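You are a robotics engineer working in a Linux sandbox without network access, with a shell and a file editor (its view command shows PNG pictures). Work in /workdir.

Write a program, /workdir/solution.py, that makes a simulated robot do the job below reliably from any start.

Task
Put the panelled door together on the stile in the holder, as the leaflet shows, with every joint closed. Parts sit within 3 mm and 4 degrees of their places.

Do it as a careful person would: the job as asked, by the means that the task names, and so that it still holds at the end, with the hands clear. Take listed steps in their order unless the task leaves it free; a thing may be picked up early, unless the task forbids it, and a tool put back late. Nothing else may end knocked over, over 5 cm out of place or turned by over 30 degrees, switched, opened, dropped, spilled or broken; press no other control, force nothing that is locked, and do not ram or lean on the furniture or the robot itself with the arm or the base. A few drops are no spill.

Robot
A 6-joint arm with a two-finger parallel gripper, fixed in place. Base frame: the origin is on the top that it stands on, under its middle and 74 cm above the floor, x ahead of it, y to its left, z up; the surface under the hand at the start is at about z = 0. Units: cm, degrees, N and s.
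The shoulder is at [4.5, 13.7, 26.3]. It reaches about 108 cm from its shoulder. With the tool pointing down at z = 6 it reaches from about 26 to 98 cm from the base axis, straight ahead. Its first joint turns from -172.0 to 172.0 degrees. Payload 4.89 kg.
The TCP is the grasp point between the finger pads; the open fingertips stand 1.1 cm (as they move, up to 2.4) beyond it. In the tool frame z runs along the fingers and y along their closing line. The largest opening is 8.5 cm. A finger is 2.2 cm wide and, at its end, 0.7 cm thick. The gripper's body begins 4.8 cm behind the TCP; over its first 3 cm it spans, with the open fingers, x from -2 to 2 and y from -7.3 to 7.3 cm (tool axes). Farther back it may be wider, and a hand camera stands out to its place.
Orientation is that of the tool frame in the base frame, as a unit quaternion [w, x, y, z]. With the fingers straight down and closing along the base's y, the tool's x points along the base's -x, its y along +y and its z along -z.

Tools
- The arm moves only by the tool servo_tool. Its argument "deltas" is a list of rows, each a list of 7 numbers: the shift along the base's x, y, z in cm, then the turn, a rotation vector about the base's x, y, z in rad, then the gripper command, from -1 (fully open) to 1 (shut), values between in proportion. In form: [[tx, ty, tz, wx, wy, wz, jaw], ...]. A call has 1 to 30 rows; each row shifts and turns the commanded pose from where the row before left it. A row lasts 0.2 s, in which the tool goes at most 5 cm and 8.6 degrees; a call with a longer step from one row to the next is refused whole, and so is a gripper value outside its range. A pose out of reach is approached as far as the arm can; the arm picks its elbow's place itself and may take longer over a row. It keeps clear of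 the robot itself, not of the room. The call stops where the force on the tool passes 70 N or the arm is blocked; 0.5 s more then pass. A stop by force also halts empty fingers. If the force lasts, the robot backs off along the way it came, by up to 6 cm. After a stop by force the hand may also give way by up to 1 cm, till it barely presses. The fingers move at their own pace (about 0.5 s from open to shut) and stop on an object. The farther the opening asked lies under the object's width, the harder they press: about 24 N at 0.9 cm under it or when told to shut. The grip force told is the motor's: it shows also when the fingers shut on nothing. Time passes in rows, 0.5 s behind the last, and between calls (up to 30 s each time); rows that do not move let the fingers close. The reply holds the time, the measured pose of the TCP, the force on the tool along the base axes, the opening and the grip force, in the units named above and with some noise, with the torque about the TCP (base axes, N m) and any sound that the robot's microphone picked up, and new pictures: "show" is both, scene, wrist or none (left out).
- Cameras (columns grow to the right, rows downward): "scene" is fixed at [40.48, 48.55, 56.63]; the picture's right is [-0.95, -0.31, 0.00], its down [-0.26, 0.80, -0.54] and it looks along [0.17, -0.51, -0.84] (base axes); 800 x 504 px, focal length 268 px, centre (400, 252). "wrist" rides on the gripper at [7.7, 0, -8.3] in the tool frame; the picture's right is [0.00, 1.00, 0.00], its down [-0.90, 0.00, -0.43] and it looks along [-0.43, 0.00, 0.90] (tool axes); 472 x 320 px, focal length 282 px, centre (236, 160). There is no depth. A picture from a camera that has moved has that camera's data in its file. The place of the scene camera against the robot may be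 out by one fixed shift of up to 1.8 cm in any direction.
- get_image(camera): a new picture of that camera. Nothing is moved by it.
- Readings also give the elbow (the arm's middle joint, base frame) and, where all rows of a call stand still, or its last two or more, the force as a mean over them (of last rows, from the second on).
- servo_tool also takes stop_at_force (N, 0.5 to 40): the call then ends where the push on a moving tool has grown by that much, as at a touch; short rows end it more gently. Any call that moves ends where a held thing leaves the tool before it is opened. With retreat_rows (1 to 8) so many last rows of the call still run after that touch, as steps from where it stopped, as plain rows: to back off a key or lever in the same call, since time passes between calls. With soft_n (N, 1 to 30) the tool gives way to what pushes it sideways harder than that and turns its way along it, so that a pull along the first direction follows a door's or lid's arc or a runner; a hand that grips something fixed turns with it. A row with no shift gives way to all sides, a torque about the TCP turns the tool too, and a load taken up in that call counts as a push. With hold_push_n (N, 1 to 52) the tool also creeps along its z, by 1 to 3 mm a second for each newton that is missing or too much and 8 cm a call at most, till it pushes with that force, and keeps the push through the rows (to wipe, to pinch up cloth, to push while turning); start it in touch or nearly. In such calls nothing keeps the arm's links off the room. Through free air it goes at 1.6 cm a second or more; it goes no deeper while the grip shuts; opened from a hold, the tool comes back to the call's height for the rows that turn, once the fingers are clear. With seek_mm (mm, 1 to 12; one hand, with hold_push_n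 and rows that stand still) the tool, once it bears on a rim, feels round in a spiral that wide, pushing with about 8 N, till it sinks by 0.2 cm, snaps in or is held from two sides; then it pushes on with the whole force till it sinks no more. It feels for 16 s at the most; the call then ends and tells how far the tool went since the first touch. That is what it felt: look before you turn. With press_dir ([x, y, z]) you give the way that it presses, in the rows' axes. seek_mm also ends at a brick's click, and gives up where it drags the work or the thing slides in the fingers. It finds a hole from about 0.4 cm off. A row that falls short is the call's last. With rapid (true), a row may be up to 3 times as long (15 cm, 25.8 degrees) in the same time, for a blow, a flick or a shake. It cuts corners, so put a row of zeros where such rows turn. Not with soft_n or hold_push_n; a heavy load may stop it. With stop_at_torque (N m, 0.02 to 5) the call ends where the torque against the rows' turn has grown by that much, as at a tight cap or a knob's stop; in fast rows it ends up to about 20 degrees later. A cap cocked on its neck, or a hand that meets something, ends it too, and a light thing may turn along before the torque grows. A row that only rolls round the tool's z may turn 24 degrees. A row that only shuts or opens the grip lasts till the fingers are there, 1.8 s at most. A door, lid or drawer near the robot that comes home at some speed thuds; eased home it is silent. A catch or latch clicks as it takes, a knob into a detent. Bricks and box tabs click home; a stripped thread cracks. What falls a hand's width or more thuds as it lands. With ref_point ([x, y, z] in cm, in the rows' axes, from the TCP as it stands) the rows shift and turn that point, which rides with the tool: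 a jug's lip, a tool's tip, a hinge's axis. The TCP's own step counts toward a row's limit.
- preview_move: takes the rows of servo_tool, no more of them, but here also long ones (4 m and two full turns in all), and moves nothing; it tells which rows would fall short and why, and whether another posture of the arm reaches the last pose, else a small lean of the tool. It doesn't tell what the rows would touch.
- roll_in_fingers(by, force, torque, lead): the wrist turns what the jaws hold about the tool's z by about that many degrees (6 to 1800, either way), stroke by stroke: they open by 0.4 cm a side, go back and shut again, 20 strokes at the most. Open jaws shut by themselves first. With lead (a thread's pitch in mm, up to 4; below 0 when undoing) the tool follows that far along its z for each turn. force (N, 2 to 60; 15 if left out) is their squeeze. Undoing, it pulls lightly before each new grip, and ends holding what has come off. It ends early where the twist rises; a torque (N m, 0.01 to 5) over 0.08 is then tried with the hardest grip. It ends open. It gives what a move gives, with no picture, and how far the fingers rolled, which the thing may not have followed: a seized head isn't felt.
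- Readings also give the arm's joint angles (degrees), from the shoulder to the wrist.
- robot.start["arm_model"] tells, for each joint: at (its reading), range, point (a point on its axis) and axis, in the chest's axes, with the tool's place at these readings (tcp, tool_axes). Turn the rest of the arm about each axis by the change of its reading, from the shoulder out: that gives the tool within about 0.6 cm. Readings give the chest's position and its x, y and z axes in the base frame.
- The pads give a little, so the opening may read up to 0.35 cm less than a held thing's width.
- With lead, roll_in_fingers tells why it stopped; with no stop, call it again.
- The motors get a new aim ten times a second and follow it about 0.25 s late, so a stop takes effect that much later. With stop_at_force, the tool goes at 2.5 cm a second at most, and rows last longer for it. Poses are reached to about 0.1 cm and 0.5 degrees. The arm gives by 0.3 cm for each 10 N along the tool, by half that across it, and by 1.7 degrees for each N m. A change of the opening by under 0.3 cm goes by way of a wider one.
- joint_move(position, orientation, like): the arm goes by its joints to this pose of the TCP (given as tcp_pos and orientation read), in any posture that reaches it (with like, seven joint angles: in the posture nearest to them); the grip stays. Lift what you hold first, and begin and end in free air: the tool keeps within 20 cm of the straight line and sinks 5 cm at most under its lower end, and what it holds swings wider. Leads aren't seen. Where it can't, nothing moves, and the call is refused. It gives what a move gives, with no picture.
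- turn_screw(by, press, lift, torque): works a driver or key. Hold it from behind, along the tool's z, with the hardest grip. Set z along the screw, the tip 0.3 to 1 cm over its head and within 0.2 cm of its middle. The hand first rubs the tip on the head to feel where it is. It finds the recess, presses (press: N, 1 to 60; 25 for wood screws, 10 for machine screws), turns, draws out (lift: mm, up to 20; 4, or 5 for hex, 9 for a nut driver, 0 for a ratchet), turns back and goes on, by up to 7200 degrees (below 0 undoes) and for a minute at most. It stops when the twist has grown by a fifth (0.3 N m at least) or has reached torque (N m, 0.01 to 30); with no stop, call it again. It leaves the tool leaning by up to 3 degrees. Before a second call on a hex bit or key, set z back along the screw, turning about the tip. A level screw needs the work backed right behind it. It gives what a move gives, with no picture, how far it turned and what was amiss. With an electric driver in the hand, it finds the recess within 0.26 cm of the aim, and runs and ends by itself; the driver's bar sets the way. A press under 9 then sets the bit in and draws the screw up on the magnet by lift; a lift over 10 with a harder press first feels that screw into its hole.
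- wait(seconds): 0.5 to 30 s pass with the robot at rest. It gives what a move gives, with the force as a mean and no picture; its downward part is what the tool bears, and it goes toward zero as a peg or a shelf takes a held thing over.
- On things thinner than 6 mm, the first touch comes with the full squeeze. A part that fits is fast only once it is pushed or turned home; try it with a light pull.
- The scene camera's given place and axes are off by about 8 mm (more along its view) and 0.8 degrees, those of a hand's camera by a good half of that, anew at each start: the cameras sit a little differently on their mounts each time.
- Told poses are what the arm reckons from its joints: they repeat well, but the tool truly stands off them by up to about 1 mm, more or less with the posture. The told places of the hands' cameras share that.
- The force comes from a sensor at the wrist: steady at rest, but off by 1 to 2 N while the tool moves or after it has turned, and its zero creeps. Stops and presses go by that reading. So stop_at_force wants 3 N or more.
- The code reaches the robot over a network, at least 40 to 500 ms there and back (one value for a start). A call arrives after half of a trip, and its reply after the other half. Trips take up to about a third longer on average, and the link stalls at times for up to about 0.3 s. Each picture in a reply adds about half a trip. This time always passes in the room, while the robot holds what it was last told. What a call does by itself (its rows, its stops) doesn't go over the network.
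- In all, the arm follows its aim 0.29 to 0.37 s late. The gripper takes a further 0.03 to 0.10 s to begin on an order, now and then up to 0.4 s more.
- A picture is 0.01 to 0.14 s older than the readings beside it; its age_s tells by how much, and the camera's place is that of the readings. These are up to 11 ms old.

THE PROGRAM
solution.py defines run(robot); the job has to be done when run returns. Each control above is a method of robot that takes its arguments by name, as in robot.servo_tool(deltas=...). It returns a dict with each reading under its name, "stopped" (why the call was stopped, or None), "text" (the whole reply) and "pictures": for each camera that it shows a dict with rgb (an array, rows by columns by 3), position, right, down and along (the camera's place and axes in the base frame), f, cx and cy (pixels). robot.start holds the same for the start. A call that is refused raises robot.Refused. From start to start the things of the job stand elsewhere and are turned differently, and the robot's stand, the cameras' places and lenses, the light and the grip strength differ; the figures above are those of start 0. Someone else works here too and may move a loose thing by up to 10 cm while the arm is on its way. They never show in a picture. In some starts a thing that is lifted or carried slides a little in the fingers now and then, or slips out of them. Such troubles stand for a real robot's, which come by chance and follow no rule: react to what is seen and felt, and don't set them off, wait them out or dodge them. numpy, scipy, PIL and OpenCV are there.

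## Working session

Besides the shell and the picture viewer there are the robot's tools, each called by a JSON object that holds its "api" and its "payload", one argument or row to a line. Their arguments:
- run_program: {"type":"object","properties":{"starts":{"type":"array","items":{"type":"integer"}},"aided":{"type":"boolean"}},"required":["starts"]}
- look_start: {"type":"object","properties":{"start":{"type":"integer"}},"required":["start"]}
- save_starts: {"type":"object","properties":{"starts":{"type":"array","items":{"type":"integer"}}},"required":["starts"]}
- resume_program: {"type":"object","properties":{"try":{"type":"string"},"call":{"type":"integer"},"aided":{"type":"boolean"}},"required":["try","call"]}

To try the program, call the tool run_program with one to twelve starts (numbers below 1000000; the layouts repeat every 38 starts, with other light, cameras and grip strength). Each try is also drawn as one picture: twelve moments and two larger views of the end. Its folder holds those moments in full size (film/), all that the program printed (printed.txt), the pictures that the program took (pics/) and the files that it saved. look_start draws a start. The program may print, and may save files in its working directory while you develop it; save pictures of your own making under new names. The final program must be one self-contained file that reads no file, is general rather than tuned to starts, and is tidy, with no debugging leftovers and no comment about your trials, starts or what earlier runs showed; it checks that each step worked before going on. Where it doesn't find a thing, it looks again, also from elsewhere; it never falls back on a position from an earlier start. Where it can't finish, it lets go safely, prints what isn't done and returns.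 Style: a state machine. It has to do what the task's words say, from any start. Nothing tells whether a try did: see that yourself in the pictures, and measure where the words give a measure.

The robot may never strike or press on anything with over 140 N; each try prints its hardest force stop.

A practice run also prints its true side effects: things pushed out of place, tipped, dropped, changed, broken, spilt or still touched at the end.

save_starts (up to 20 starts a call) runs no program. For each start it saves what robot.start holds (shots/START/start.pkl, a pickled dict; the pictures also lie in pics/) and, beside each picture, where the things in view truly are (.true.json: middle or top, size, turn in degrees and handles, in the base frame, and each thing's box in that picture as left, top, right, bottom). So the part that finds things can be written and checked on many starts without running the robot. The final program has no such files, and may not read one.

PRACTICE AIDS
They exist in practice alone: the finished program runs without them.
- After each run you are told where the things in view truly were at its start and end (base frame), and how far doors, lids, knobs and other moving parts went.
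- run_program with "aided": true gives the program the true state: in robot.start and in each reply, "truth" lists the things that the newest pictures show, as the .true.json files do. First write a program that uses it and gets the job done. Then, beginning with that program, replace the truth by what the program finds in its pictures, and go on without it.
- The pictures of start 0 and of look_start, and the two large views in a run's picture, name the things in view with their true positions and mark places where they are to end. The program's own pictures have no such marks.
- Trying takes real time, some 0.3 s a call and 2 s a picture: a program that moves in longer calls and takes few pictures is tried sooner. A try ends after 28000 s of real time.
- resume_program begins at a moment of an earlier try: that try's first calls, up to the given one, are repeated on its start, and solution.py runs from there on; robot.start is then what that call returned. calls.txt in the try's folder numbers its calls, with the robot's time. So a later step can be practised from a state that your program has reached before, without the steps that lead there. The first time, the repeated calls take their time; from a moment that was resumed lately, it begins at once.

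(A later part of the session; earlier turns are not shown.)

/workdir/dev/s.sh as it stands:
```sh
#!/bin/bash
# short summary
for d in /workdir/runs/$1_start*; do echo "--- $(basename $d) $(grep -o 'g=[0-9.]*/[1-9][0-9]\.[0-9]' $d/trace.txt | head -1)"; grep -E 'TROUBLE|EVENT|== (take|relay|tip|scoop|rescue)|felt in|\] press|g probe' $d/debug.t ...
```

{"api": "run_program", "payload": {
  "starts": [2,3,4,5,6,7,8,10,11,12,13,14],
  "aided": true
}}

```text
start 2: the program ran to its end; ended at 1519 s after 715 calls; force stops 0; side effects: none; picture: runs/032_start2/film.png
truly, at the start (base frame, cm): door stile middle [43.4, -15.8, 1.0], turned -177.0 degrees; end rail middle [72.7, -18.7, 1.0], turned -170.0 degrees; end rail middle [91.9, -26.4, 1.0], turned 143.0 degrees; twin-grooved rail middle [80.7, -24.6, 1.0], turned 177.0 degrees; long walnut panel middle [14.0, -34.5, 8.6], turned -180.0 degrees; short walnut panel middle [14.0, -25.5, 8.6], turned -180.0 degrees; door stile middle [47.0, -30.0, 3.2], turned -180.0 degrees; leaflet middle [74.6, -51.3, 13.3], turned 178.0 degrees
truly, at the end (base frame, cm): door stile middle [47.1, -30.1, 19.2], turned -180.0 degrees; end rail middle [31.6, -30.1, 11.2], turned 0.0 degrees; end rail middle [62.6, -30.1, 11.2], turned 180.0 degrees; twin-grooved rail middle [43.6, -30.1, 11.2], turned -180.0 degrees; long walnut panel middle [53.2, -30.0, 11.2], turned -180.0 degrees; short walnut panel middle [37.7, -30.1, 11.2], turned 180.0 degrees; door stile middle [47.1, -30.0, 3.2], turned -180.0 degrees; leaflet middle [74.6, -51.3, 13.3], turned 178.0 degrees
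join: the stile does not find its way in

start 3: the program ran to its end; ended at 135 s after 60 calls; force stops 0; side effects: none; picture: runs/032_start3/film.png
truly, at the start (base frame, cm): door stile middle [44.0, -17.0, 1.0], turned -173.0 degrees; end rail middle [74.1, -28.4, 1.0], turned 179.0 degrees; end rail middle [92.0, -24.6, 1.0], turned -149.0 degrees; twin-grooved rail middle [80.6, -24.7, 1.0], turned 178.0 degrees; long walnut panel middle [14.0, -34.5, 8.6], turned 180.0 degrees; short walnut panel middle [14.0, -25.5, 8.6], turned 180.0 degrees; door stile middle [51.8, -25.1, 2.0], turned -1.0 degrees; leaflet middle [71.4, -51.3, 13.3], turned -180.0 degrees
truly, at the end (base frame, cm): door stile middle [44.0, -17.0, 1.0], turned -173.0 degrees; end rail middle [74.1, -28.4, 1.0], turned 179.0 degrees; end rail middle [92.0, -24.6, 1.0], turned -149.0 degrees; twin-grooved rail middle [80.6, -24.7, 1.0], turned 178.0 degrees; long walnut panel middle [14.0, -34.5, 8.6], turned 180.0 degrees; short walnut panel middle [14.0, -25.5, 8.6], turned 180.0 degrees; door stile middle [51.8, -25.1, 2.0], turned -1.0 degrees; leaflet middle [71.4, -51.3, 13.3], turned -180.0 degrees
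choose: the stile is no longer where it was seen
choose: the stile is no longer where it was seen
choose: the stile is no longer where it was seen
choose: the stile is no longer where it was seen

start 4: the program ran to its end; ended at 1165 s after 612 calls; force stops 0; side effects: none; picture: runs/032_start4/film.png
truly, at the start (base frame, cm): door stile middle [35.7, 19.4, 1.0], turned -153.0 degrees; end rail middle [67.2, 26.8, 1.0], turned -156.0 degrees; end rail middle [76.4, 45.6, 1.0], turned -140.0 degrees; twin-grooved rail middle [71.0, 40.9, 1.0], turned -131.0 degrees; long walnut panel middle [27.2, -14.5, 8.6], turned -135.0 degrees; short walnut panel middle [20.9, -8.1, 8.6], turned -135.0 degrees; door stile middle [47.4, 12.0, 3.2], turned -135.0 degrees
truly, at the end (base frame, cm): door stile middle [47.3, 12.1, 19.2], turned -135.0 degrees; end rail middle [36.4, 1.1, 11.2], turned 45.0 degrees; end rail middle [58.3, 23.0, 11.2], turned -135.0 degrees; twin-grooved rail middle [44.9, 9.6, 11.2], turned 45.0 degrees; long walnut panel middle [51.5, 16.2, 11.2], turned -135.0 degrees; short walnut panel middle [40.7, 5.4, 11.2], turned 45.0 degrees; door stile middle [47.4, 12.1, 3.2], turned -135.0 degrees; leaflet middle [82.5, 9.8, 13.3], turned -135.0 degrees
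take: the fingers did not close on the rail

start 5: the program ran to its end; ended at 1027 s after 503 calls; force stops 0; side effects: none; picture: runs/032_start5/film.png
truly, at the start (base frame, cm): door stile middle [37.4, 23.7, 1.0], turned -134.0 degrees; end rail middle [66.0, 29.3, 1.0], turned -147.0 degrees; end rail middle [80.5, 38.8, 1.0], turned -136.0 degrees; twin-grooved rail middle [66.3, 44.4, 1.0], turned -135.0 degrees; long walnut panel middle [27.2, -14.5, 8.6], turned -135.0 degrees; short walnut panel middle [20.9, -8.1, 8.6], turned -135.0 degrees; door stile middle [47.4, 12.0, 3.2], turned -135.0 degrees; leaflet middle [77.9, 5.7, 13.3], turned -139.0 degrees
truly, at the end (base frame, cm): door stile middle [47.5, 12.0, 19.2], turned -135.0 degrees; end rail middle [36.5, 1.1, 11.2], turned 45.0 degrees; end rail middle [58.4, 23.0, 11.2], turned -135.0 degrees; twin-grooved rail middle [45.0, 9.6, 11.2], turned 45.0 degrees; long walnut panel middle [51.7, 16.3, 11.2], turned -135.0 degrees; short walnut panel middle [40.8, 5.4, 11.2], turned 45.0 degrees; door stile middle [47.4, 12.0, 3.2], turned -135.0 degrees; leaflet middle [77.9, 5.7, 13.3], turned -139.0 degrees

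start 6: the program ran to its end; ended at 1173 s after 593 calls; force stops 0; side effects: none; picture: runs/032_start6/film.png
truly, at the start (base frame, cm): door stile middle [20.9, 37.3, 1.0], turned -87.0 degrees; end rail middle [25.0, 61.2, 1.0], turned -72.0 degrees; end rail middle [28.0, 82.6, 1.0], turned -71.0 degrees; twin-grooved rail middle [30.9, 71.4, 1.0], turned -88.0 degrees; long walnut panel middle [34.5, 4.0, 8.6], turned -90.0 degrees; short walnut panel middle [25.5, 4.0, 8.6], turned -90.0 degrees; door stile middle [30.0, 37.0, 3.2], turned -90.0 degrees
truly, at the end (base frame, cm): door stile middle [29.9, 37.0, 19.2], turned -90.0 degrees; end rail middle [29.9, 21.5, 11.2], turned 90.0 degrees; end rail middle [30.0, 52.5, 11.2], turned -90.0 degrees; twin-grooved rail middle [29.9, 33.5, 11.2], turned 90.0 degrees; long walnut panel middle [29.9, 42.9, 11.2], turned -90.0 degrees; short walnut panel middle [30.0, 27.6, 11.2], turned 90.0 degrees; door stile middle [30.0, 37.0, 3.2], turned -90.0 degrees; leaflet middle [52.5, 58.7, 13.3], turned -90.0 degrees
join: the rail slipped out of the fingers
take: the short panel slipped out of the fingers

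start 7: the program ran to its end; ended at 1973 s after 973 calls; force stops 0; side effects: door panel long is still touched; picture: runs/032_start7/film.png
truly, at the start (base frame, cm): door stile middle [17.2, 37.2, 1.0], turned -105.0 degrees; end rail middle [27.1, 66.1, 1.0], turned -90.0 degrees; end rail middle [23.9, 85.2, 1.0], turned -83.0 degrees; twin-grooved rail middle [29.9, 72.8, 1.0], turned -94.0 degrees; long walnut panel middle [34.5, 9.0, 8.6], turned -90.0 degrees; short walnut panel middle [25.5, 9.0, 8.6], turned -90.0 degrees; door stile middle [39.1, 43.1, 2.0], turned 99.0 degrees; leaflet middle [55.4, 71.1, 13.3], turned -91.0 degrees
truly, at the end (base frame, cm): door stile middle [17.2, 37.2, 1.0], turned -105.0 degrees; end rail middle [30.0, 26.4, 11.2], turned 90.0 degrees; end rail middle [30.0, 38.4, 11.2], turned -89.0 degrees; twin-grooved rail middle [30.1, 57.5, 11.2], turned 90.0 degrees; long walnut panel middle [29.9, 48.3, 23.8], turned -93.0 degrees; short walnut panel middle [25.5, 9.0, 8.6], turned -90.0 degrees; door stile middle [30.0, 41.9, 3.2], turned -90.0 degrees; leaflet middle [55.4, 71.1, 13.3], turned -91.0 degrees
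join: the long panel does not find its way in
join: the long panel does not find its way in
join: the long panel does not find its way in
join: the long panel does not find its way in

start 8: the program ran to its end; ended at 954 s after 430 calls; force stops 0; side effects: none; picture: runs/032_start8/film.png
truly, at the start (base frame, cm): door stile middle [34.9, 15.9, 1.0], turned -121.0 degrees; end rail middle [53.8, 37.7, 1.0], turned -137.0 degrees; end rail middle [70.5, 50.8, 1.0], turned -165.0 degrees; twin-grooved rail middle [64.4, 36.7, 1.0], turned -139.0 degrees; long walnut panel middle [27.2, -14.5, 8.6], turned -135.0 degrees; short walnut panel middle [20.9, -8.1, 8.6], turned -135.0 degrees; door stile middle [52.3, 3.7, 2.0], turned -144.0 degrees
truly, at the end (base frame, cm): door stile middle [34.9, 15.9, 1.0], turned -121.0 degrees; end rail middle [36.5, 1.1, 11.2], turned 45.0 degrees; end rail middle [58.4, 23.0, 11.2], turned -135.0 degrees; twin-grooved rail middle [45.0, 9.6, 11.2], turned 44.0 degrees; long walnut panel middle [51.7, 16.2, 11.2], turned -135.0 degrees; short walnut panel middle [50.2, -2.8, 0.7], turned -68.0 degrees; door stile middle [47.4, 12.0, 3.2], turned -135.0 degrees
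take: the fingers did not close on the rail
join: the short panel slipped out of the fingers
choose: the short panel was not found
choose: the short panel was not found
choose: the short panel was not found

start 10: the program ran to its end; ended at 1732 s after 786 calls; force stops 0; side effects: none; picture: runs/032_start10/film.png
truly, at the start (base frame, cm): door stile middle [43.3, -21.9, 1.0], turned -178.0 degrees; end rail middle [72.1, -27.0, 1.0], turned -177.0 degrees; end rail middle [89.3, -22.3, 1.0], turned -177.0 degrees; twin-grooved rail middle [78.9, -28.2, 1.0], turned -177.0 degrees; long walnut panel middle [14.0, -34.5, 8.6], turned -180.0 degrees; short walnut panel middle [14.0, -25.5, 8.6], turned -180.0 degrees; door stile middle [47.0, -30.0, 3.2], turned -180.0 degrees
truly, at the end (base frame, cm): door stile middle [47.1, -30.0, 19.2], turned 180.0 degrees; end rail middle [31.6, -30.0, 11.2], turned 0.0 degrees; end rail middle [62.6, -30.0, 11.2], turned 180.0 degrees; twin-grooved rail middle [43.6, -30.0, 11.2], turned 180.0 degrees; long walnut panel middle [53.2, -30.0, 11.2], turned 180.0 degrees; short walnut panel middle [37.7, -30.0, 11.2], turned 180.0 degrees; door stile middle [47.1, -30.0, 3.2], turned 180.0 degrees; leaflet middle [83.7, -48.8, 13.3], turned -179.0 degrees
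join: the rail slipped out of the fingers
join: the stile does not find its way in

start 11: the program ran to its end; ended at 756 s after 345 calls; force stops 0; side effects: none; picture: runs/032_start11/film.png
truly, at the start (base frame, cm): door stile middle [10.6, 47.1, 1.0], turned -76.0 degrees; end rail middle [20.2, 73.3, 1.0], turned -81.0 degrees; end rail middle [25.9, 90.7, 1.0], turned -86.0 degrees; twin-grooved rail middle [20.4, 82.1, 1.0], turned -78.0 degrees; long walnut panel middle [29.5, 14.0, 8.6], turned -90.0 degrees; short walnut panel middle [20.5, 14.0, 8.6], turned -90.0 degrees; door stile middle [39.4, 50.0, 2.0], turned 87.0 degrees
truly, at the end (base frame, cm): door stile middle [10.6, 47.1, 1.0], turned -76.0 degrees; end rail middle [25.1, 62.5, 11.2], turned -90.0 degrees; twin-grooved rail middle [25.1, 43.5, 11.2], turned -91.0 degrees; long walnut panel middle [25.1, 53.1, 11.2], turned -90.0 degrees; door stile middle [25.0, 47.0, 3.2], turned -90.0 degrees; leaflet middle [52.4, 77.0, 13.3], turned -90.0 degrees
take: the arm does not reach its pose
survey: the arm took another posture
survey: a move was refused: row 1 steps farther than a row can; nothing moved
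survey: a move was refused: row 1 steps farther than a row can; nothing moved

start 12: the program ran to its end; ended at 903 s after 407 calls; force stops 0; side effects: none; picture: runs/032_start12/film.png
truly, at the start (base frame, cm): door stile middle [43.7, 20.1, 1.0], turned -134.0 degrees; end rail middle [65.5, 29.8, 1.0], turned -129.0 degrees; end rail middle [71.5, 47.5, 1.0], turned -130.0 degrees; twin-grooved rail middle [70.5, 38.4, 1.0], turned -132.0 degrees; long walnut panel middle [27.2, -14.5, 8.6], turned -135.0 degrees; short walnut panel middle [20.9, -8.1, 8.6], turned -135.0 degrees; door stile middle [49.0, 4.7, 2.0], turned -132.0 degrees
truly, at the end (base frame, cm): door stile middle [43.7, 20.1, 1.0], turned -134.0 degrees; end rail middle [58.3, 23.0, 11.2], turned -136.0 degrees; end rail middle [36.4, 1.1, 11.2], turned 45.0 degrees; twin-grooved rail middle [44.8, 9.5, 11.2], turned 45.0 degrees; long walnut panel middle [51.5, 16.2, 11.2], turned -135.0 degrees; short walnut panel middle [51.4, -7.9, 0.7], turned -57.0 degrees; door stile middle [47.4, 12.0, 3.2], turned -135.0 degrees
join: the short panel slipped out of the fingers
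choose: the short panel was not found
choose: the short panel was not found
choose: the short panel was not found

start 13: the program ran to its end; ended at 1231 s after 525 calls; force stops 0; side effects: none; picture: runs/032_start13/film.png
truly, at the start (base frame, cm): door stile middle [15.1, 39.4, 1.0], turned -103.0 degrees; end rail middle [27.1, 61.4, 1.0], turned -96.0 degrees; end rail middle [21.5, 81.9, 1.0], turned -101.0 degrees; twin-grooved rail middle [28.0, 70.1, 1.0], turned -75.0 degrees; long walnut panel middle [34.5, 4.0, 8.6], turned -90.0 degrees; short walnut panel middle [25.5, 4.0, 8.6], turned -90.0 degrees; door stile middle [30.0, 37.0, 3.2], turned -90.0 degrees
truly, at the end (base frame, cm): door stile middle [30.0, 37.0, 19.2], turned -90.0 degrees; end rail middle [30.0, 21.5, 11.2], turned 90.0 degrees; end rail middle [30.0, 52.5, 11.2], turned -90.0 degrees; twin-grooved rail middle [30.0, 33.5, 11.2], turned 90.0 degrees; long walnut panel middle [30.1, 43.0, 11.2], turned -90.0 degrees; short walnut panel middle [30.0, 27.6, 11.2], turned 90.0 degrees; door stile middle [30.0, 37.0, 3.2], turned -90.0 degrees; leaflet middle [51.1, 72.1, 13.3], turned -91.0 degrees
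choose: the rail is no longer where it was seen

start 14: the program ran to its end; ended at 1155 s after 614 calls; force stops 0; side effects: none; picture: runs/032_start14/film.png
truly, at the start (base frame, cm): door stile middle [38.4, -20.7, 1.0], turned -179.0 degrees; end rail middle [72.6, -26.0, 1.0], turned 174.0 degrees; end rail middle [89.7, -17.9, 1.0], turned -156.0 degrees; twin-grooved rail middle [80.9, -34.5, 1.0], turned -179.0 degrees; long walnut panel middle [14.0, -34.5, 8.6], turned 180.0 degrees; short walnut panel middle [14.0, -25.5, 8.6], turned 180.0 degrees; door stile middle [46.5, -37.3, 2.0], turned -9.0 degrees
truly, at the end (base frame, cm): door stile middle [47.0, -30.0, 19.2], turned -180.0 degrees; end rail middle [31.5, -30.0, 11.2], turned 0.0 degrees; end rail middle [62.5, -30.0, 11.2], turned -180.0 degrees; twin-grooved rail middle [43.5, -30.0, 11.2], turned -180.0 degrees; long walnut panel middle [53.1, -30.1, 11.2], turned 180.0 degrees; short walnut panel middle [37.6, -30.1, 11.2], turned 180.0 degrees; door stile middle [47.0, -30.0, 3.2], turned 180.0 degrees; leaflet middle [80.6, -56.0, 13.3], turned 180.0 degrees
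```

```bash
cd /workdir && dev/s.sh 032 700
```

```text
--- 032_start10 g=4.01/30.5
[38] middle rail p-0.05 [82] e short panel [94] EVENT ['stopped in row 23: the held thing left the tool'] [94] TROUBLE the rail slipped out of the fingers [109] e short panel p-0.02 [155] e long panel p-0.03 [208] long panel f0 f0 p0.02 [296] short panel f0 f0 p0.01 [386] closing stile f0 f2 [595] TROUBLE the stile does not find its way in [617] closing stile f5 f0 f0 p1.2 w w w w w w w p-0.03 p-0.03 p-0.02 

--- 032_start11 g=2.0/30.6
[28] first stile p0.02 p0.02 p0.0 [109] middle rail p0.03 [150] e short panel p0.02 [196] e long panel p0.02 [241] long panel f0 f1 p0.05 [334] short panel [338] TROUBLE the arm does not reach its pose [343] TROUBLE the arm took another posture [343] TROUBLE a move was refused: row 1 steps farther than a row can; nothing moved [343] TROUBLE a move was refused: row 1 steps farther than a row can; nothing moved 

--- 032_start12 g=2.01/28.1
[32] first stile p0.03 p0.02 p0.0 [110] middle rail p0.0 [156] e short panel p0.0 [201] e long panel p0.02 [254] long panel f0 f0 p0.04 [341] short panel [354] EVENT ['heard: thud, thud', 'stopped in row 20: the held thing left the tool'] [354] TROUBLE the short panel slipped out of the fingers [375] TROUBLE the short panel was not found [391] TROUBLE the short panel was not found [407] TROUBLE the short panel was not found 

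--- 032_start13 g=4.0/27.3
[30] TROUBLE the rail is no longer where it was seen [48] middle rail p-0.01 [94] e short panel p0.01 [140] e long panel p-0.03 [189] long panel f0 f0 p0.01 [277] short panel f0 f0 p0.04 [370] closing stile f5 f0 f0 p1.16 w p-0.0 p-0.02 p-0.04 

--- 032_start14 g=2.01/35.7
[28] first stile p0.03 p0.05 p0.01 [109] middle rail p-0.0 [153] e short panel p0.02 [199] e long panel p0.03 [246] long panel f0 f3 p0.06 [352] short panel f0 f1 p0.08 [449] closing stile f6 f0 f1 p1.22 w p0.03 p0.02 p0.03 

--- 032_start2 g=4.0/34.6
[42] middle rail p0.07 [88] e short panel p0.07 [143] e long panel p0.09 [191] long panel f0 f0 p0.14 [279] short panel f0 f0 p0.11 [369] closing stile f1 f4 [561] TROUBLE the stile does not find its way in [581] closing stile f6 f0 f0 p0.06 p0.07 p0.06 

--- 032_start3 
[30] TROUBLE the stile is no longer where it was seen [40] TROUBLE the stile is no longer where it was seen [50] TROUBLE the stile is no longer where it was seen [60] TROUBLE the stile is no longer where it was seen 

--- 032_start4 g=4.0/24.9
[38] middle rail p-0.02 [82] e short panel [92] TROUBLE the fingers did not close on the rail [105] e short panel p-0.01 [154] e long panel p-0.02 [206] long panel f0 f4 p0.04 [317] short panel f0 f4 p0.04 [436] closing stile f7 f0 f1 p1.19 w w w p-0.0 p-0.0 p-0.02 

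--- 032_start5 g=4.01/38.8
[38] middle rail p-0.07 [84] e short panel p-0.06 [132] e long panel p-0.04 [181] long panel f0 f0 p-0.02 [268] short panel f1 f0 p0.0 [367] closing stile f5 f0 f0 p-0.06 p-0.07 p-0.06 

--- 032_start6 g=4.0/43.8
[38] middle rail [50] EVENT ['stopped in row 3: the held thing left the tool'] [50] TROUBLE the rail slipped out of the fingers [63] middle rail p0.0 [106] e short panel p0.02 [151] e long panel p0.0 [203] long panel f0 f0 p0.05 [291] short panel [303] TROUBLE the short panel slipped out of the fingers [319] short panel f4 f0 p0.06 [435] closing stile f5 f0 f0 p1.21 w w w p0.0 p-0.01 p0.01 

--- 032_start7 g=2.0/26.5
[32] first stile p0.14 p0.15 p0.14 [108] middle rail p0.14 [150] e short panel p0.15 [193] e long panel p0.13 [240] long panel f0 [410] TROUBLE the long panel does not find its way in [433] long panel f0 [596] TROUBLE the long panel does not find its way in [623] long panel f0 [777] TROUBLE the long panel does not find its way in [800] long panel f0 [973] TROUBLE the long panel does not find its way in 

--- 032_start8 g=2.0/35.9
[28] first stile p0.03 p0.06 p0.05 [105] middle rail p0.08 [152] e short panel [161] TROUBLE the fingers did not close on the rail [175] e short panel p0.06 [220] e long panel p0.04 [272] long panel f0 f1 p0.11 [365] short panel [378] EVENT ['heard: thud', 'stopped in row 20: the held thing left the tool'] [378] TROUBLE the short panel slipped out of the fingers [398] TROUBLE the short panel was not found [414] TROUBLE the short panel was not found [430] TROUBLE the short panel was not found 
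```

```bash
cd /workdir && ls && wc -l src/*.py dev/*.py && cat dev/b.sh dev/r.sh dev/s.sh dev/l.sh dev/build.sh && cat src/a_head.py src/b_parts.py
```

```text
dev
pics
runs
shots
solution.py
src
src_bak_021
src_bak_031
start0
view
   128 src/a_head.py
    86 src/b_parts.py
   184 src/c_kin.py
   107 src/d_arm.py
   171 src/e_vision.py
   128 src/f_find.py
    90 src/g_bench.py
   202 src/h_hand.py
   236 src/i_survey.py
   242 src/j_join.py
   169 src/k_job.py
    90 dev/base.py
    39 dev/dbg.py
    60 dev/dims.py
     8 dev/list.py
    15 dev/mont.py
    22 dev/ov.py
    26 dev/rec.py
    12 dev/show.py
    53 dev/t_cal.py
    22 dev/t_cal2.py
    17 dev/t_fake.py
    38 dev/t_find.py
    38 dev/t_groove.py
    26 dev/t_hold.py
    18 dev/t_pan.py
    42 dev/t_plan.py
     9 dev/t_scene.py
    16 dev/t_self.py
    41 dev/t_self2.py
     8 dev/t_self3.py
    10 dev/t_stand.py
    26 dev/t_why.py
    18 dev/t_why2.py
    11 dev/truthutil.py
    32 dev/x_collect.py
    16 dev/x_cross.py
    20 dev/x_force.py
    29 dev/x_grip.py
    20 dev/x_play.py
     6 dev/x_prev.py
    49 dev/x_proto.py
     4 dev/x_run.py
    21 dev/x_thick.py
    21 dev/x_win.py
  2626 total
#!/bin/bash
/workdir/dev/build.sh "dev/rec.py dev/dbg.py ${1:-dev/x_run.py}"; cd /workdir; python3 -c "import solution"
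#!/bin/bash
# r.sh run call [runfile]
cd /workdir; dev/b.sh $3; python3 -c "
import pickle,base64
S=pickle.load(open('runs/$1/snap.pkl','rb')); print('_RESUME=',base64.b64encode(pickle.dumps(S[$2])))" >> solution.py
#!/bin/bash
# short summary
for d in /workdir/runs/$1_start*; do echo "--- $(basename $d) $(grep -o 'g=[0-9.]*/[1-9][0-9]\.[0-9]' $d/trace.txt | head -1)"; grep -E 'TROUBLE|EVENT|== (take|relay|tip|scoop|rescue)|felt in|\] press|g probe' $d/debug.txt | sed -E 's/ off .*true/ t/; s/(== take [a-z ]*[a-z]) .*/\1/; s/end rail by the/e/; s/^\[[0-9]+\] +(felt|press|g probe)/\1/; s/felt in ([0-9]+) .*/f\1/; s/press [-0-9.]+ ([-0-9.]+) .*/p\1/; s/g probe ([-0-9.]+) .*/w/; s/== take //' | tr '\n' ' ' | cut -c1-${2:-900}; echo; done
#!/bin/bash
for r in "$@"; do echo "--- $r"; grep -vE 'look at|\]   g |\] groove \[|\] mortise [-0-9.]* \[|== (choose|join|surv|find)|gripped|holder|before|last look|leaflet|parts|\] hold|true-mine|\] panel' /workdir/runs/$r/debug.txt; done
#!/bin/bash
cd /workdir; cat src/[a-y]_*.py $1 > solution.py
"""Puts a panelled door together on the stile in the holder.

The order is the leaflet's: stile, twin-grooved rail, end rails, panels, closing stile.
Lengths are in cm, angles in degrees and forces in N; a pose is a 4 x 4 matrix in the base frame.
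"""
import copy
import itertools
from dataclasses import dataclass, field

import cv2
import numpy as np
from scipy.ndimage import gaussian_filter1d
from scipy.optimize import least_squares
from scipy.spatial.transform import Rotation


class Trouble(Exception):
    """A step did not work; the state machine decides what follows."""


# ---------------------------------------------------------------------------------------------
# Geometry
# ---------------------------------------------------------------------------------------------

EX, EY, UP = np.eye(3)


def unit(v):
    return np.asarray(v, float) / np.linalg.norm(v, axis=-1, keepdims=True)


def level(v):
    """The horizontal direction of a vector."""
    return unit([v[0], v[1], 0.0])


def heading(degrees):
    return np.array([np.cos(np.radians(degrees)), np.sin(np.radians(degrees)), 0.0])


def rotation(axis, degrees):
    """The rotation matrix (or matrices, for many angles) about an axis."""
    return Rotation.from_rotvec(np.multiply.outer(np.radians(degrees), unit(axis))).as_matrix()


def pose(axes=np.eye(3), place=(0, 0, 0)):
    result = np.eye(4)
    result[:3, :3], result[:3, 3] = axes, place
    return result


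def axes_from(z, x):
    """Axes with the given z, and x as near to the given one as it can be."""
    z = unit(z)
    x = unit(x - z * np.dot(x, z))
    return np.column_stack([x, np.cross(z, x), z])


def apply(frame, points):
    return np.asarray(points, float) @ frame[:3, :3].T + frame[:3, 3]


def inverse(frame):
    return pose(frame[:3, :3].T, -frame[:3, :3].T @ frame[:3, 3])


def shifted(frame, by):
    return pose(frame[:3, :3], frame[:3, 3] + by)


def turned(frame, axis, degrees, about):
    turn = rotation(axis, degrees)
    return pose(turn @ frame[:3, :3], about + turn @ (frame[:3, 3] - about))


def stepped(frame, step):
    """A pose after a shift and a turn about its own origin, both given in the base axes."""
    return pose(Rotation.from_rotvec(step[3:6]).as_matrix() @ frame[:3, :3], frame[:3, 3] + step[:3])


def step_between(start, end):
    turn = Rotation.from_matrix(end[:3, :3] @ start[:3, :3].T).as_rotvec()
    return np.r_[end[:3, 3] - start[:3, 3], turn]


def upright(frame):
    """A pose's axes, turned by the least that makes one of them vertical."""
    index = np.abs(frame[2, :3]).argmax()
    tilt = np.cross(frame[:3, index] * np.sign(frame[2, index]), UP)
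    return rotation(tilt + 1e-12 * EX, np.degrees(np.arcsin(np.linalg.norm(tilt)))) @ frame[:3, :3]


@dataclass
class Box:
    pose: np.ndarray
    half: np.ndarray
    padding: float = 0.0

    def placed(self, frame):
        return Box(frame @ self.pose, self.half, self.padding)

    def distance(self, points):
        """Signed distance of points from the box."""
        outside = np.abs(apply(inverse(self.pose), points)) - self.half
        return np.linalg.norm(np.maximum(outside, 0), axis=-1) + np.minimum(outside.max(-1), 0) - self.padding

    def hides(self, points, eye):
        """Which of the lines of sight from the eye to the points pass through the box."""
        to_box = inverse(self.pose)
        start = apply(to_box, eye)
        ray = apply(to_box, points) - start
        ray = np.where(np.abs(ray) < 1e-9, 1e-9, ray)
        a, b = (-self.half - start) / ray, (self.half - start) / ray
        enter, leave = np.minimum(a, b).max(-1), np.maximum(a, b).min(-1)
        return (enter < leave) & (leave > 0) & (enter < 0.995)

    def spheres(self):
        """Rows of (x, y, z, radius) that fill the box."""
        radius = self.half.min()
        spans = [np.linspace(-h, h, 1 + int(np.ceil(h - 1e-6))) for h in self.half - radius]
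        centres = apply(self.pose, list(itertools.product(*spans)))
        return np.c_[centres, np.full(len(centres), radius)]


def box(centre, half, padding=0.0):
    return Box(pose(place=centre), np.array(half, float), padding)


# ---------------------------------------------------------------------------------------------
# The parts. In a part's own frame x runs along the stiles, y through the door and z up the rails.
# ---------------------------------------------------------------------------------------------

GROOVE_DEPTH, MIDDLE_MORTISE, END_MORTISE = 0.8, 3.5, 15.5
EDGE = np.dtype([("point", float, 3), ("outward", float, 3), ("facing", float, 3), ("side", int)])


def outline(centre, u, v, hole=False, sides=(0, 1, 2, 3)):
    """Sample points on the sides (+u, -u, +v, -v) of a rectangle that faces along u x v.

    "outward" leads from the light side of an edge to its dark side: off a face, or into a hole.
    """
    result = []
    for side in sides:
        across, along = [(u, v), (-u, v), (v, u), (-v, u)][side]
        length = np.linalg.norm(along)
        reach = max(1 - 0.4 / length, 0.3)
        samples = np.zeros(int(np.clip(5 * length, 4, 36)), EDGE)
        samples["point"] = centre + across + np.outer(np.linspace(-reach, reach, len(samples)), along)
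        samples["outward"] = unit(-across if hole else across)
        samples["facing"] = unit(np.cross(u, v))
        result.append(samples)
    return result


class Shape:
    """A rigid thing: the boxes that it fills and the edges by which it is recognised."""

    def __init__(self, name, boxes, sides):
        self.name, self.boxes = name, boxes
        self.edges = np.concatenate(sides)
        self.edges["side"] = np.repeat(np.arange(len(sides)), [len(side) for side in sides])

    def at(self, frame):
        return [part.placed(frame) for part in self.boxes]


def rail_shape():
    sides = []
    for face in (1, -1):
        sides += outline(face * EY, 6 * UP, 2 * face * EX) + outline(2 * face * EX, face * EY, 6 * UP)
        for end in (1, -1):
            sides += outline(0.33 * face * EY + 7.2 * end * UP, 0.8 * end * UP, 1.2 * face * end * EX, sides=(0, 2, 3))
    return Shape("rail", [box([0, 0, 0], [2, 1, 6]), box([0, 0, 0], [1.2, 0.33, 8])], sides)


def stile_shape():
    sides = outline(EY, 2 * UP, 17.5 * EX) + outline(-EY, 17.5 * EX, 2 * UP)
    sides += outline(2 * UP, 17.5 * EX, EY) + outline(-2 * UP, EY, 17.5 * EX)
    sides += outline(2 * UP, 16.72 * EX, 0.36 * EY, hole=True)
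    sides += outline((2 - GROOVE_DEPTH) * UP + MIDDLE_MORTISE * EX, 1.22 * EX, 0.36 * EY, hole=True, sides=(0, 1))
    return Shape("stile", [box([0, 0, 0], [17.5, 1, 2])], sides)


def panel_shape(name, half_width):
    sides = outline(6.75 * UP, half_width * EX, 0.25 * EY)
    for face in (1, -1):
        sides += outline(0.25 * face * EY + UP, 5.7 * UP, half_width * face * EX, sides=(2, 3))
    return Shape(name, [box([0, 0, 0], [half_width, 0.2, 6.7]), box([0, 0, 0], [half_width - 2, 0.7, 4.7])], sides)


def finger_shape():
    """The dark pads of the open fingers, in the tool frame."""
    sides = []
    for side in (1, -1):
        sides += outline(np.array([0, 4.26 * side, -0.5]), 1.6 * UP, -1.1 * side * EX, True, (0, 2 + (side < 0)))
        sides += outline(np.array([0, 4.39 * side, -0.5]), 1.6 * UP, -1.1 * side * EX, True, (2 + (side > 0),))
    return Shape("fingers", [], sides)


RAIL, STILE, FINGERS = rail_shape(), stile_shape(), finger_shape()
LONG_PANEL, SHORT_PANEL = panel_shape("long panel", 8.2), panel_shape("short panel", 4.7)
PANEL_IN_RACK = 8.55
LEAFLET_PAGE = pose(rotation(EX, -27), [0, -2.9, 13.25])
LEAFLET = [Box(LEAFLET_PAGE, np.array([21.5, 1, 15.3])),
           Box(pose(rotation(EX, 12.5), [0, 6.7, 13.25]), np.array([21.5, 1, 14]))]
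HOLDER_TOP, SEAT = 3.0, 3.2
HOLDER_RIM = outline(HOLDER_TOP * UP, 20 * EX, 3.6 * EY)
HOLDER = Shape("holder", [box([0, 0, 1.5], [20, 3.6, 1.5])], HOLDER_RIM)
EMPTY_HOLDER = Shape("empty holder", HOLDER.boxes,
                     HOLDER_RIM + outline(HOLDER_TOP * UP, 17.55 * EX, 1.06 * EY, hole=True))
FILLED_HOLDER = Shape("holder with its stile", HOLDER.boxes + STILE.at(pose(place=SEAT * UP)),
                      HOLDER_RIM + outline((SEAT + 2) * UP, 16.72 * EX, 0.36 * EY, hole=True))
```

```bash
cd /workdir && cat src/c_kin.py src/d_arm.py
```

```text
# ---------------------------------------------------------------------------------------------
# The arm's build, and paths that keep it clear
# ---------------------------------------------------------------------------------------------

FULL_GAP = 8.5
STRAIGHT_WRIST = 14
HAND_DOWN = np.diag([-1.0, 1.0, -1.0])
CAMERA_IN_TOOL = pose(axes_from([-0.43, 0, 0.903], EY), [7.7, 0, -8.25])
STAND = [box([0.5, -4, 5], [15, 18.5, 5]), box([4.5, 0, 18], [0, 0, 10.5], 9.2), box([-9.3, -17.5, 50], [0, 0, 50], 4.7)]


def fingertip(gap):
    """How far the fingertips stand beyond the TCP; they swing forward as they close."""
    return np.sqrt(5.75 ** 2 - (gap / 2 - 0.55) ** 2) - 3.3


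def hand_spheres(gap):
    """Rows of (x, y, z, radius) in the tool frame that cover the hand and its camera."""
    tip, inner = fingertip(gap), gap / 2
    rows = [(0, 0, -10.5, 4.8), (0, 0, -15, 4.8), (0, 0, -19, 4.7), (0, 0, -23, 4.7), (0, 0, -27.5, 4.7),
            (8.3, 0, -9.5, 3.4), (5, 0, -11.5, 2.2), (-4.5, 0, -12, 2.3)]
    for side in (-1, 1):
        rows += [(x, side * (inner + 0.37), tip - 0.4, 0.4) for x in (-0.7, 0.7)]
        rows += [(x, side * (inner + 0.7), tip - back, 0.7) for x in (-0.4, 0.4) for back in (1.4, 2.4, 3.4)]
        rows += [(0, side * (inner + 1.7), tip - 5.3, 1.8), (0, side * (inner / 2 + 3.6), tip - 8, 2.0),
                 (0, side * 1.8, -7, 2.7)]
    return np.array(rows, float)


class Kinematics:
    """Closed-form kinematics of the six-joint arm with its elbow up; the fifth joint's sign is its posture."""

    def __init__(self, start):
        model = start["arm_model"]
        base, shoulder, _, elbow, wrist, _, flange = np.array(model["point"], float)
        across, link, along = (unit(model["axis"][i]) for i in (1, 5, 6))
        self.origin = base + start["chest position"]
        self.upper = np.linalg.norm(np.cross(elbow - shoulder, across))
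        self.fore = np.linalg.norm(np.cross(wrist - elbow, across))
        self.link = np.dot(wrist - flange, link)
        centre = np.array(model["point"][5]) - self.link * link
        self.offset = np.dot(centre - base, across)
        self.hand = np.dot(np.array(model["tcp"]) - centre, along)
        self.low, self.high = np.delete(np.array(model["range"], float), 2, axis=0).T + [[1.2], [-1.2]]
        self.low[2] = 14

    def chain(self, joints):
        """For rows of joint angles: tool poses, shoulder axes, elbows, forearm ends and wrist centres."""
        q = np.atleast_2d(joints).T
        swing = rotation(UP, q[0])
        pitch = swing @ rotation(EY, q[1] + q[2] - q[3])
        elbow = self.origin + swing @ rotation(EY, q[1]) @ UP * self.upper
        wrist = elbow + swing @ rotation(EY, q[1] + q[2]) @ UP * self.fore
        centre = wrist + swing @ EY * self.offset + pitch @ EX * self.link
        tools = np.tile(np.eye(4), (q.shape[1], 1, 1))
        tools[:, :3, :3] = pitch @ rotation(EX, 90 - q[4]) @ HAND_DOWN @ rotation(UP, q[5])
        tools[:, :3, 3] = centre + tools[:, :3, 2] * self.hand
        return tools, swing @ EY, elbow, wrist, centre

    def solve(self, tools, posture=1):
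        """Rows of joint angles for tool poses; a pose out of reach gives NaN."""
        tools = np.asarray(tools).reshape(-1, 4, 4)
        axes = tools[:, :3, :3]
        centre = tools[:, :3, 3] - axes[:, :, 2] * self.hand - self.origin
        radius = np.maximum(np.hypot(centre[:, 0], centre[:, 1]), self.offset)
        first = np.arctan2(centre[:, 1], centre[:, 0]) - np.arcsin(self.offset / radius)
        swing = rotation(UP, np.degrees(first))
        along = np.einsum("nji,nj->ni", swing, axes[:, :, 2])
        fifth = posture * np.arccos(np.clip(along[:, 1], -1, 1))
        pitch = np.arctan2(-posture * along[:, 0], -posture * along[:, 2])
        out = np.sqrt(radius ** 2 - self.offset ** 2) - self.link * np.cos(pitch)
        up = centre[:, 2] + self.link * np.sin(pitch)
        cosine = (out ** 2 + up ** 2 - self.upper ** 2 - self.fore ** 2) / (2 * self.upper * self.fore)
        third = np.arccos(np.clip(cosine, -1, 1))
        second = np.arctan2(out, up) - np.arctan2(self.fore * np.sin(third), self.upper + self.fore * np.cos(third))
        unrolled = swing @ rotation(EY, np.degrees(pitch)) @ rotation(EX, 90 - np.degrees(fifth)) @ HAND_DOWN
        roll = unrolled.transpose(0, 2, 1) @ axes
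        sixth = np.arctan2(roll[:, 1, 0], roll[:, 0, 0])
        joints = np.degrees(np.c_[first, second, third, second + third - pitch, fifth, sixth])
        joints = (joints - self.low) % 360 + self.low
        joints[(joints > self.high).any(1) | (np.abs(joints[:, 4]) < STRAIGHT_WRIST)] = np.nan
        return joints


class Planner:
    """Clearances and joint paths for one opening of the hand, one load and one set of obstacles."""

    def __init__(self, kinematics, obstacles, gap, load=()):
        self.kinematics = kinematics
        self.obstacles = obstacles
        self.spheres = np.vstack([hand_spheres(gap)] + [part.spheres() for part in load])

    def clearance(self, joints):
        """The least distance from anything, for rows of joint angles; very low where they are NaN."""
        joints = np.atleast_2d(joints)
        result = np.full(len(joints), -99.0)
        valid = ~np.isnan(joints[:, 0])
        if not valid.any():
            return result
        tools, across, elbow, wrist, centre = self.kinematics.chain(joints[valid])
        origin, offset = self.kinematics.origin, across * self.kinematics.offset
        hand = np.einsum("nij,kj->nki", tools[:, :3, :3], self.spheres[:, :3]) + tools[:, None, :3, 3]
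        link = centre - wrist - offset
        knuckles = np.stack([wrist + offset * t for t in (-0.17, 0.15, 0.55)]
                            + [wrist + offset + link * t for t in (-0.23, 0.15, 0.55)], 1)
        forearm = np.stack([elbow + (wrist - elbow) * t for t in np.linspace(0, 0.88, 8)], 1)
        upper = np.stack([origin + offset + (elbow - origin) * t for t in np.linspace(0, 1, 9)], 1)
        ends = np.concatenate([hand, knuckles], 1)
        end_radii = np.r_[self.spheres[:, 3], np.full(6, 4.7)]
        points = np.concatenate([ends, forearm, upper[:, 3:]], 1)
        radii = np.r_[end_radii, 8, np.full(7, 5.0), np.full(6, 7.5)]
        gaps = [(thing.distance(points) - radii).min(1) for thing in self.obstacles]
        gaps += [(thing.distance(ends) - end_radii).min(1) for thing in STAND]
        gaps.append((STAND[2].distance(np.concatenate([forearm, upper], 1)) - 7).min(1))
        for link, radius, count in ((upper, 8.9, ends.shape[1]), (forearm, 6.5, hand.shape[1])):
            apart = np.linalg.norm(ends[:, :count, None] - link[:, None], axis=-1).min(2)
            gaps.append((apart - end_radii[:count] - radius).min(1))
        gaps.append(np.einsum("ni,ni->n", centre - origin, np.cross(across, UP)) - 5)
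        result[valid] = np.min(gaps, axis=0)
        return result

    def rate(self, tools, posture=1):
        """Joint angles and clearances for tool poses."""
        joints = self.kinematics.solve(tools, posture)
        return joints, self.clearance(joints)

    def rate_strokes(self, tools, strokes, posture=1):
        """Like rate, with the least clearance on straight moves from each pose; tries the other posture if need be."""
        joints, least = self.rate(tools, posture)
        strokes = [np.broadcast_to(stroke, (len(tools), 3)) for stroke in strokes]
        for stroke in strokes:
            before = joints
            for share in (0.2, 0.5, 1.0):
                moved = tools.copy()
                moved[:, :3, 3] += share * stroke
                after = self.kinematics.solve(moved, posture)
                after[(least < -1) | (np.abs(after - before).max(1) > 45)] = np.nan
                before, least = after, np.minimum(least, self.clearance(after))
        tight = least < 0
        if posture > 0 and tight.any():
            joints[tight], least[tight] = self.rate_strokes(tools[tight], [stroke[tight] for stroke in strokes], -1)
        return joints, least

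    def path(self, start, goal, margin=2.0):
        """Joint waypoints from start to goal, or None. Near its ends the path may be as tight as they are."""
        tight = np.minimum(self.clearance([start, goal]) - 0.3, margin)

        def free(a, b):
            joints = np.linspace(a, b, 3 + int(np.abs(b - a).max() / 2))
            needed = np.min([room + 0.04 * np.abs(joints - end).max(1) for room, end in zip(tight, (start, goal))], 0)
            return (self.clearance(joints) >= np.minimum(needed, margin)).all()

        def raised(end):
            tool = self.kinematics.chain(end)[0][0]
            lifts = self.kinematics.solve([shifted(tool, UP * height) for height in (6, 14, 24)], np.sign(end[4]))
            return [end] + [lift for lift in lifts if np.abs(lift - end).max() < 90 and free(end, lift)]

        if free(start, goal):
            return [start, goal]
        pairs = list(itertools.product(raised(start), raised(goal)))
        random = np.random.default_rng(0)
        vias = start + (goal - start) * random.random((400, 6)) + random.normal(0, 20, (400, 6))
        vias = np.clip(vias, self.kinematics.low, self.kinematics.high)
        vias = vias[(self.clearance(vias) > margin) & (np.abs(vias[:, 4]) > STRAIGHT_WRIST)]
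        routes = [[start, a, b, goal] for a, b in pairs]
        routes += [[start, a, via, b, goal] for via, (a, b) in zip(vias, itertools.cycle(pairs))]
        routes.sort(key=lambda route: travel(route[:-1], route[1:]).sum())
        for route in routes:
            if all(free(a, b) for a, b in zip(route[1:-2], route[2:-1])):
                return route
        return None


def strain(joints):
    """A cost for rows of joint angles: the unusual posture and wrist joints near their ends count."""
    fifth, sixth = np.abs(joints[:, 4:]).T
    return 6 * (joints[:, 4] < 0) + np.maximum(fifth - 155, 0) / 3 + np.maximum(sixth - 165, 0)


def travel(a, b):
    """A measure of the way between joint angles, in which the large joints count most."""
    return np.linalg.norm((np.asarray(b) - a) * [1, 1, 0.8, 0.5, 0.5, 0.25], axis=-1)


# ---------------------------------------------------------------------------------------------
# Moving the arm
# ---------------------------------------------------------------------------------------------

SENSOR_BACK = 14.0


def between(start, end, pace):
    """Poses, one a row, on the straight way from start to end."""
    step = step_between(start, end)
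    count = 1 + int(max(np.linalg.norm(step[:3]) / pace, np.linalg.norm(step[3:]) / min(0.1, pace / 12)))
    return [stepped(start, step * (row + 1) / count) for row in range(count)]


def eased(count):
    """Shares of a move for so many rows, starting and ending gently."""
    speeds = np.minimum(np.minimum(np.arange(count), np.arange(count)[::-1]) + 1, 3)
    return np.cumsum(speeds) / speeds.sum()


class Arm:
    """Sends rows to the robot and keeps track of the commanded pose and the last reading."""

    def __init__(self, robot):
        self.robot = robot
        self.kinematics = Kinematics(robot.start)
        self.reading = robot.start
        self.aim = self.tool
        self.jaw = -1.0

    @property
    def tool(self):
        return pose(Rotation.from_quat(np.roll(self.reading["orientation"], -1)).as_matrix(), self.reading["tcp_pos"])

    @property
    def joints(self):
        return np.delete(np.array(self.reading["joint angles"], float), 2)

    @property
    def gap(self):
        return self.reading["finger_gap"]

    @property
    def sensor(self):
        return apply(self.tool, -SENSOR_BACK * UP)

    @property
    def force(self):
        return np.array(self.reading.get("mean force", self.reading["wrist_force"]))

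    @property
    def torque(self):
        """The torque (N cm) about the wrist's sensor, where the force reading's drift does not enter it."""
        return 100 * np.array(self.reading["moment"]) + np.cross(SENSOR_BACK * self.tool[:3, 2], self.reading["wrist_force"])

    def send(self, poses, **options):
        """Goes through the poses, one a row. Returns why the arm stopped short, or None."""
        for first in range(0, len(poses), 30):
            chunk = list(poses[first:first + 30])
            rows = [[*step_between(a, b).tolist(), self.jaw] for a, b in zip([self.aim] + chunk, chunk)]
            try:
                self.reading = self.robot.servo_tool(deltas=rows, **options)
            except self.robot.Refused as refusal:
                raise Trouble(f"a move was refused: {refusal}") from refusal
            self.aim = self.tool if self.reading["stopped"] else chunk[-1]
            if self.reading["stopped"]:
                break
        return self.reading["stopped"]

    def line(self, goal, pace=2.0, rest=0, **options):
        """Goes straight to a pose at so many cm a row. Returns why the arm stopped short, or None."""
        return self.send(between(self.aim, goal, pace) + [goal] * rest, **options)

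    def touch(self, shift, force, pace):
        """Shifts the tool till it meets something, which it then rests against. Returns whether it did."""
        start, way = self.aim, unit(shift)
        stopped = self.line(shifted(start, shift), pace, stop_at_force=force)
        if stopped:
            self.aim = shifted(start, way * np.dot(self.tool[:3, 3] - start[:3, 3], way))
        return bool(stopped)

    def follow(self, route, pace):
        """Goes through joint waypoints. Returns why the arm stopped short, or None."""
        rows = []
        for a, b in zip(route, route[1:]):
            for count in itertools.count(1 + int(np.abs(b - a).max() / (2.2 * pace))):
                tools = self.kinematics.chain(a + np.outer(np.r_[0, eased(count)], b - a))[0]
                steps = np.array([step_between(*pair) for pair in zip(tools, tools[1:])])
                if np.linalg.norm(steps.reshape(-1, 2, 3) * [[1], [34]], axis=2).max() < pace:
                    rows.extend(tools[1:])
                    break
        stopped = self.send(rows + rows[-1:])
        return stopped or ("the arm took another posture" if np.abs(self.joints - route[-1]).max() > 15 else None)

    def set_gap(self, gap):
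        self.jaw = float(np.clip(1 - 2 * gap / FULL_GAP, -1, 1))

    def open_to(self, gap):
        self.set_gap(gap)
        self.send([self.aim] * 4)

    def relax(self):
        """Lets the tool give way till nothing strains it."""
        self.send([self.aim] * 8, soft_n=2)
        self.aim = self.tool
```

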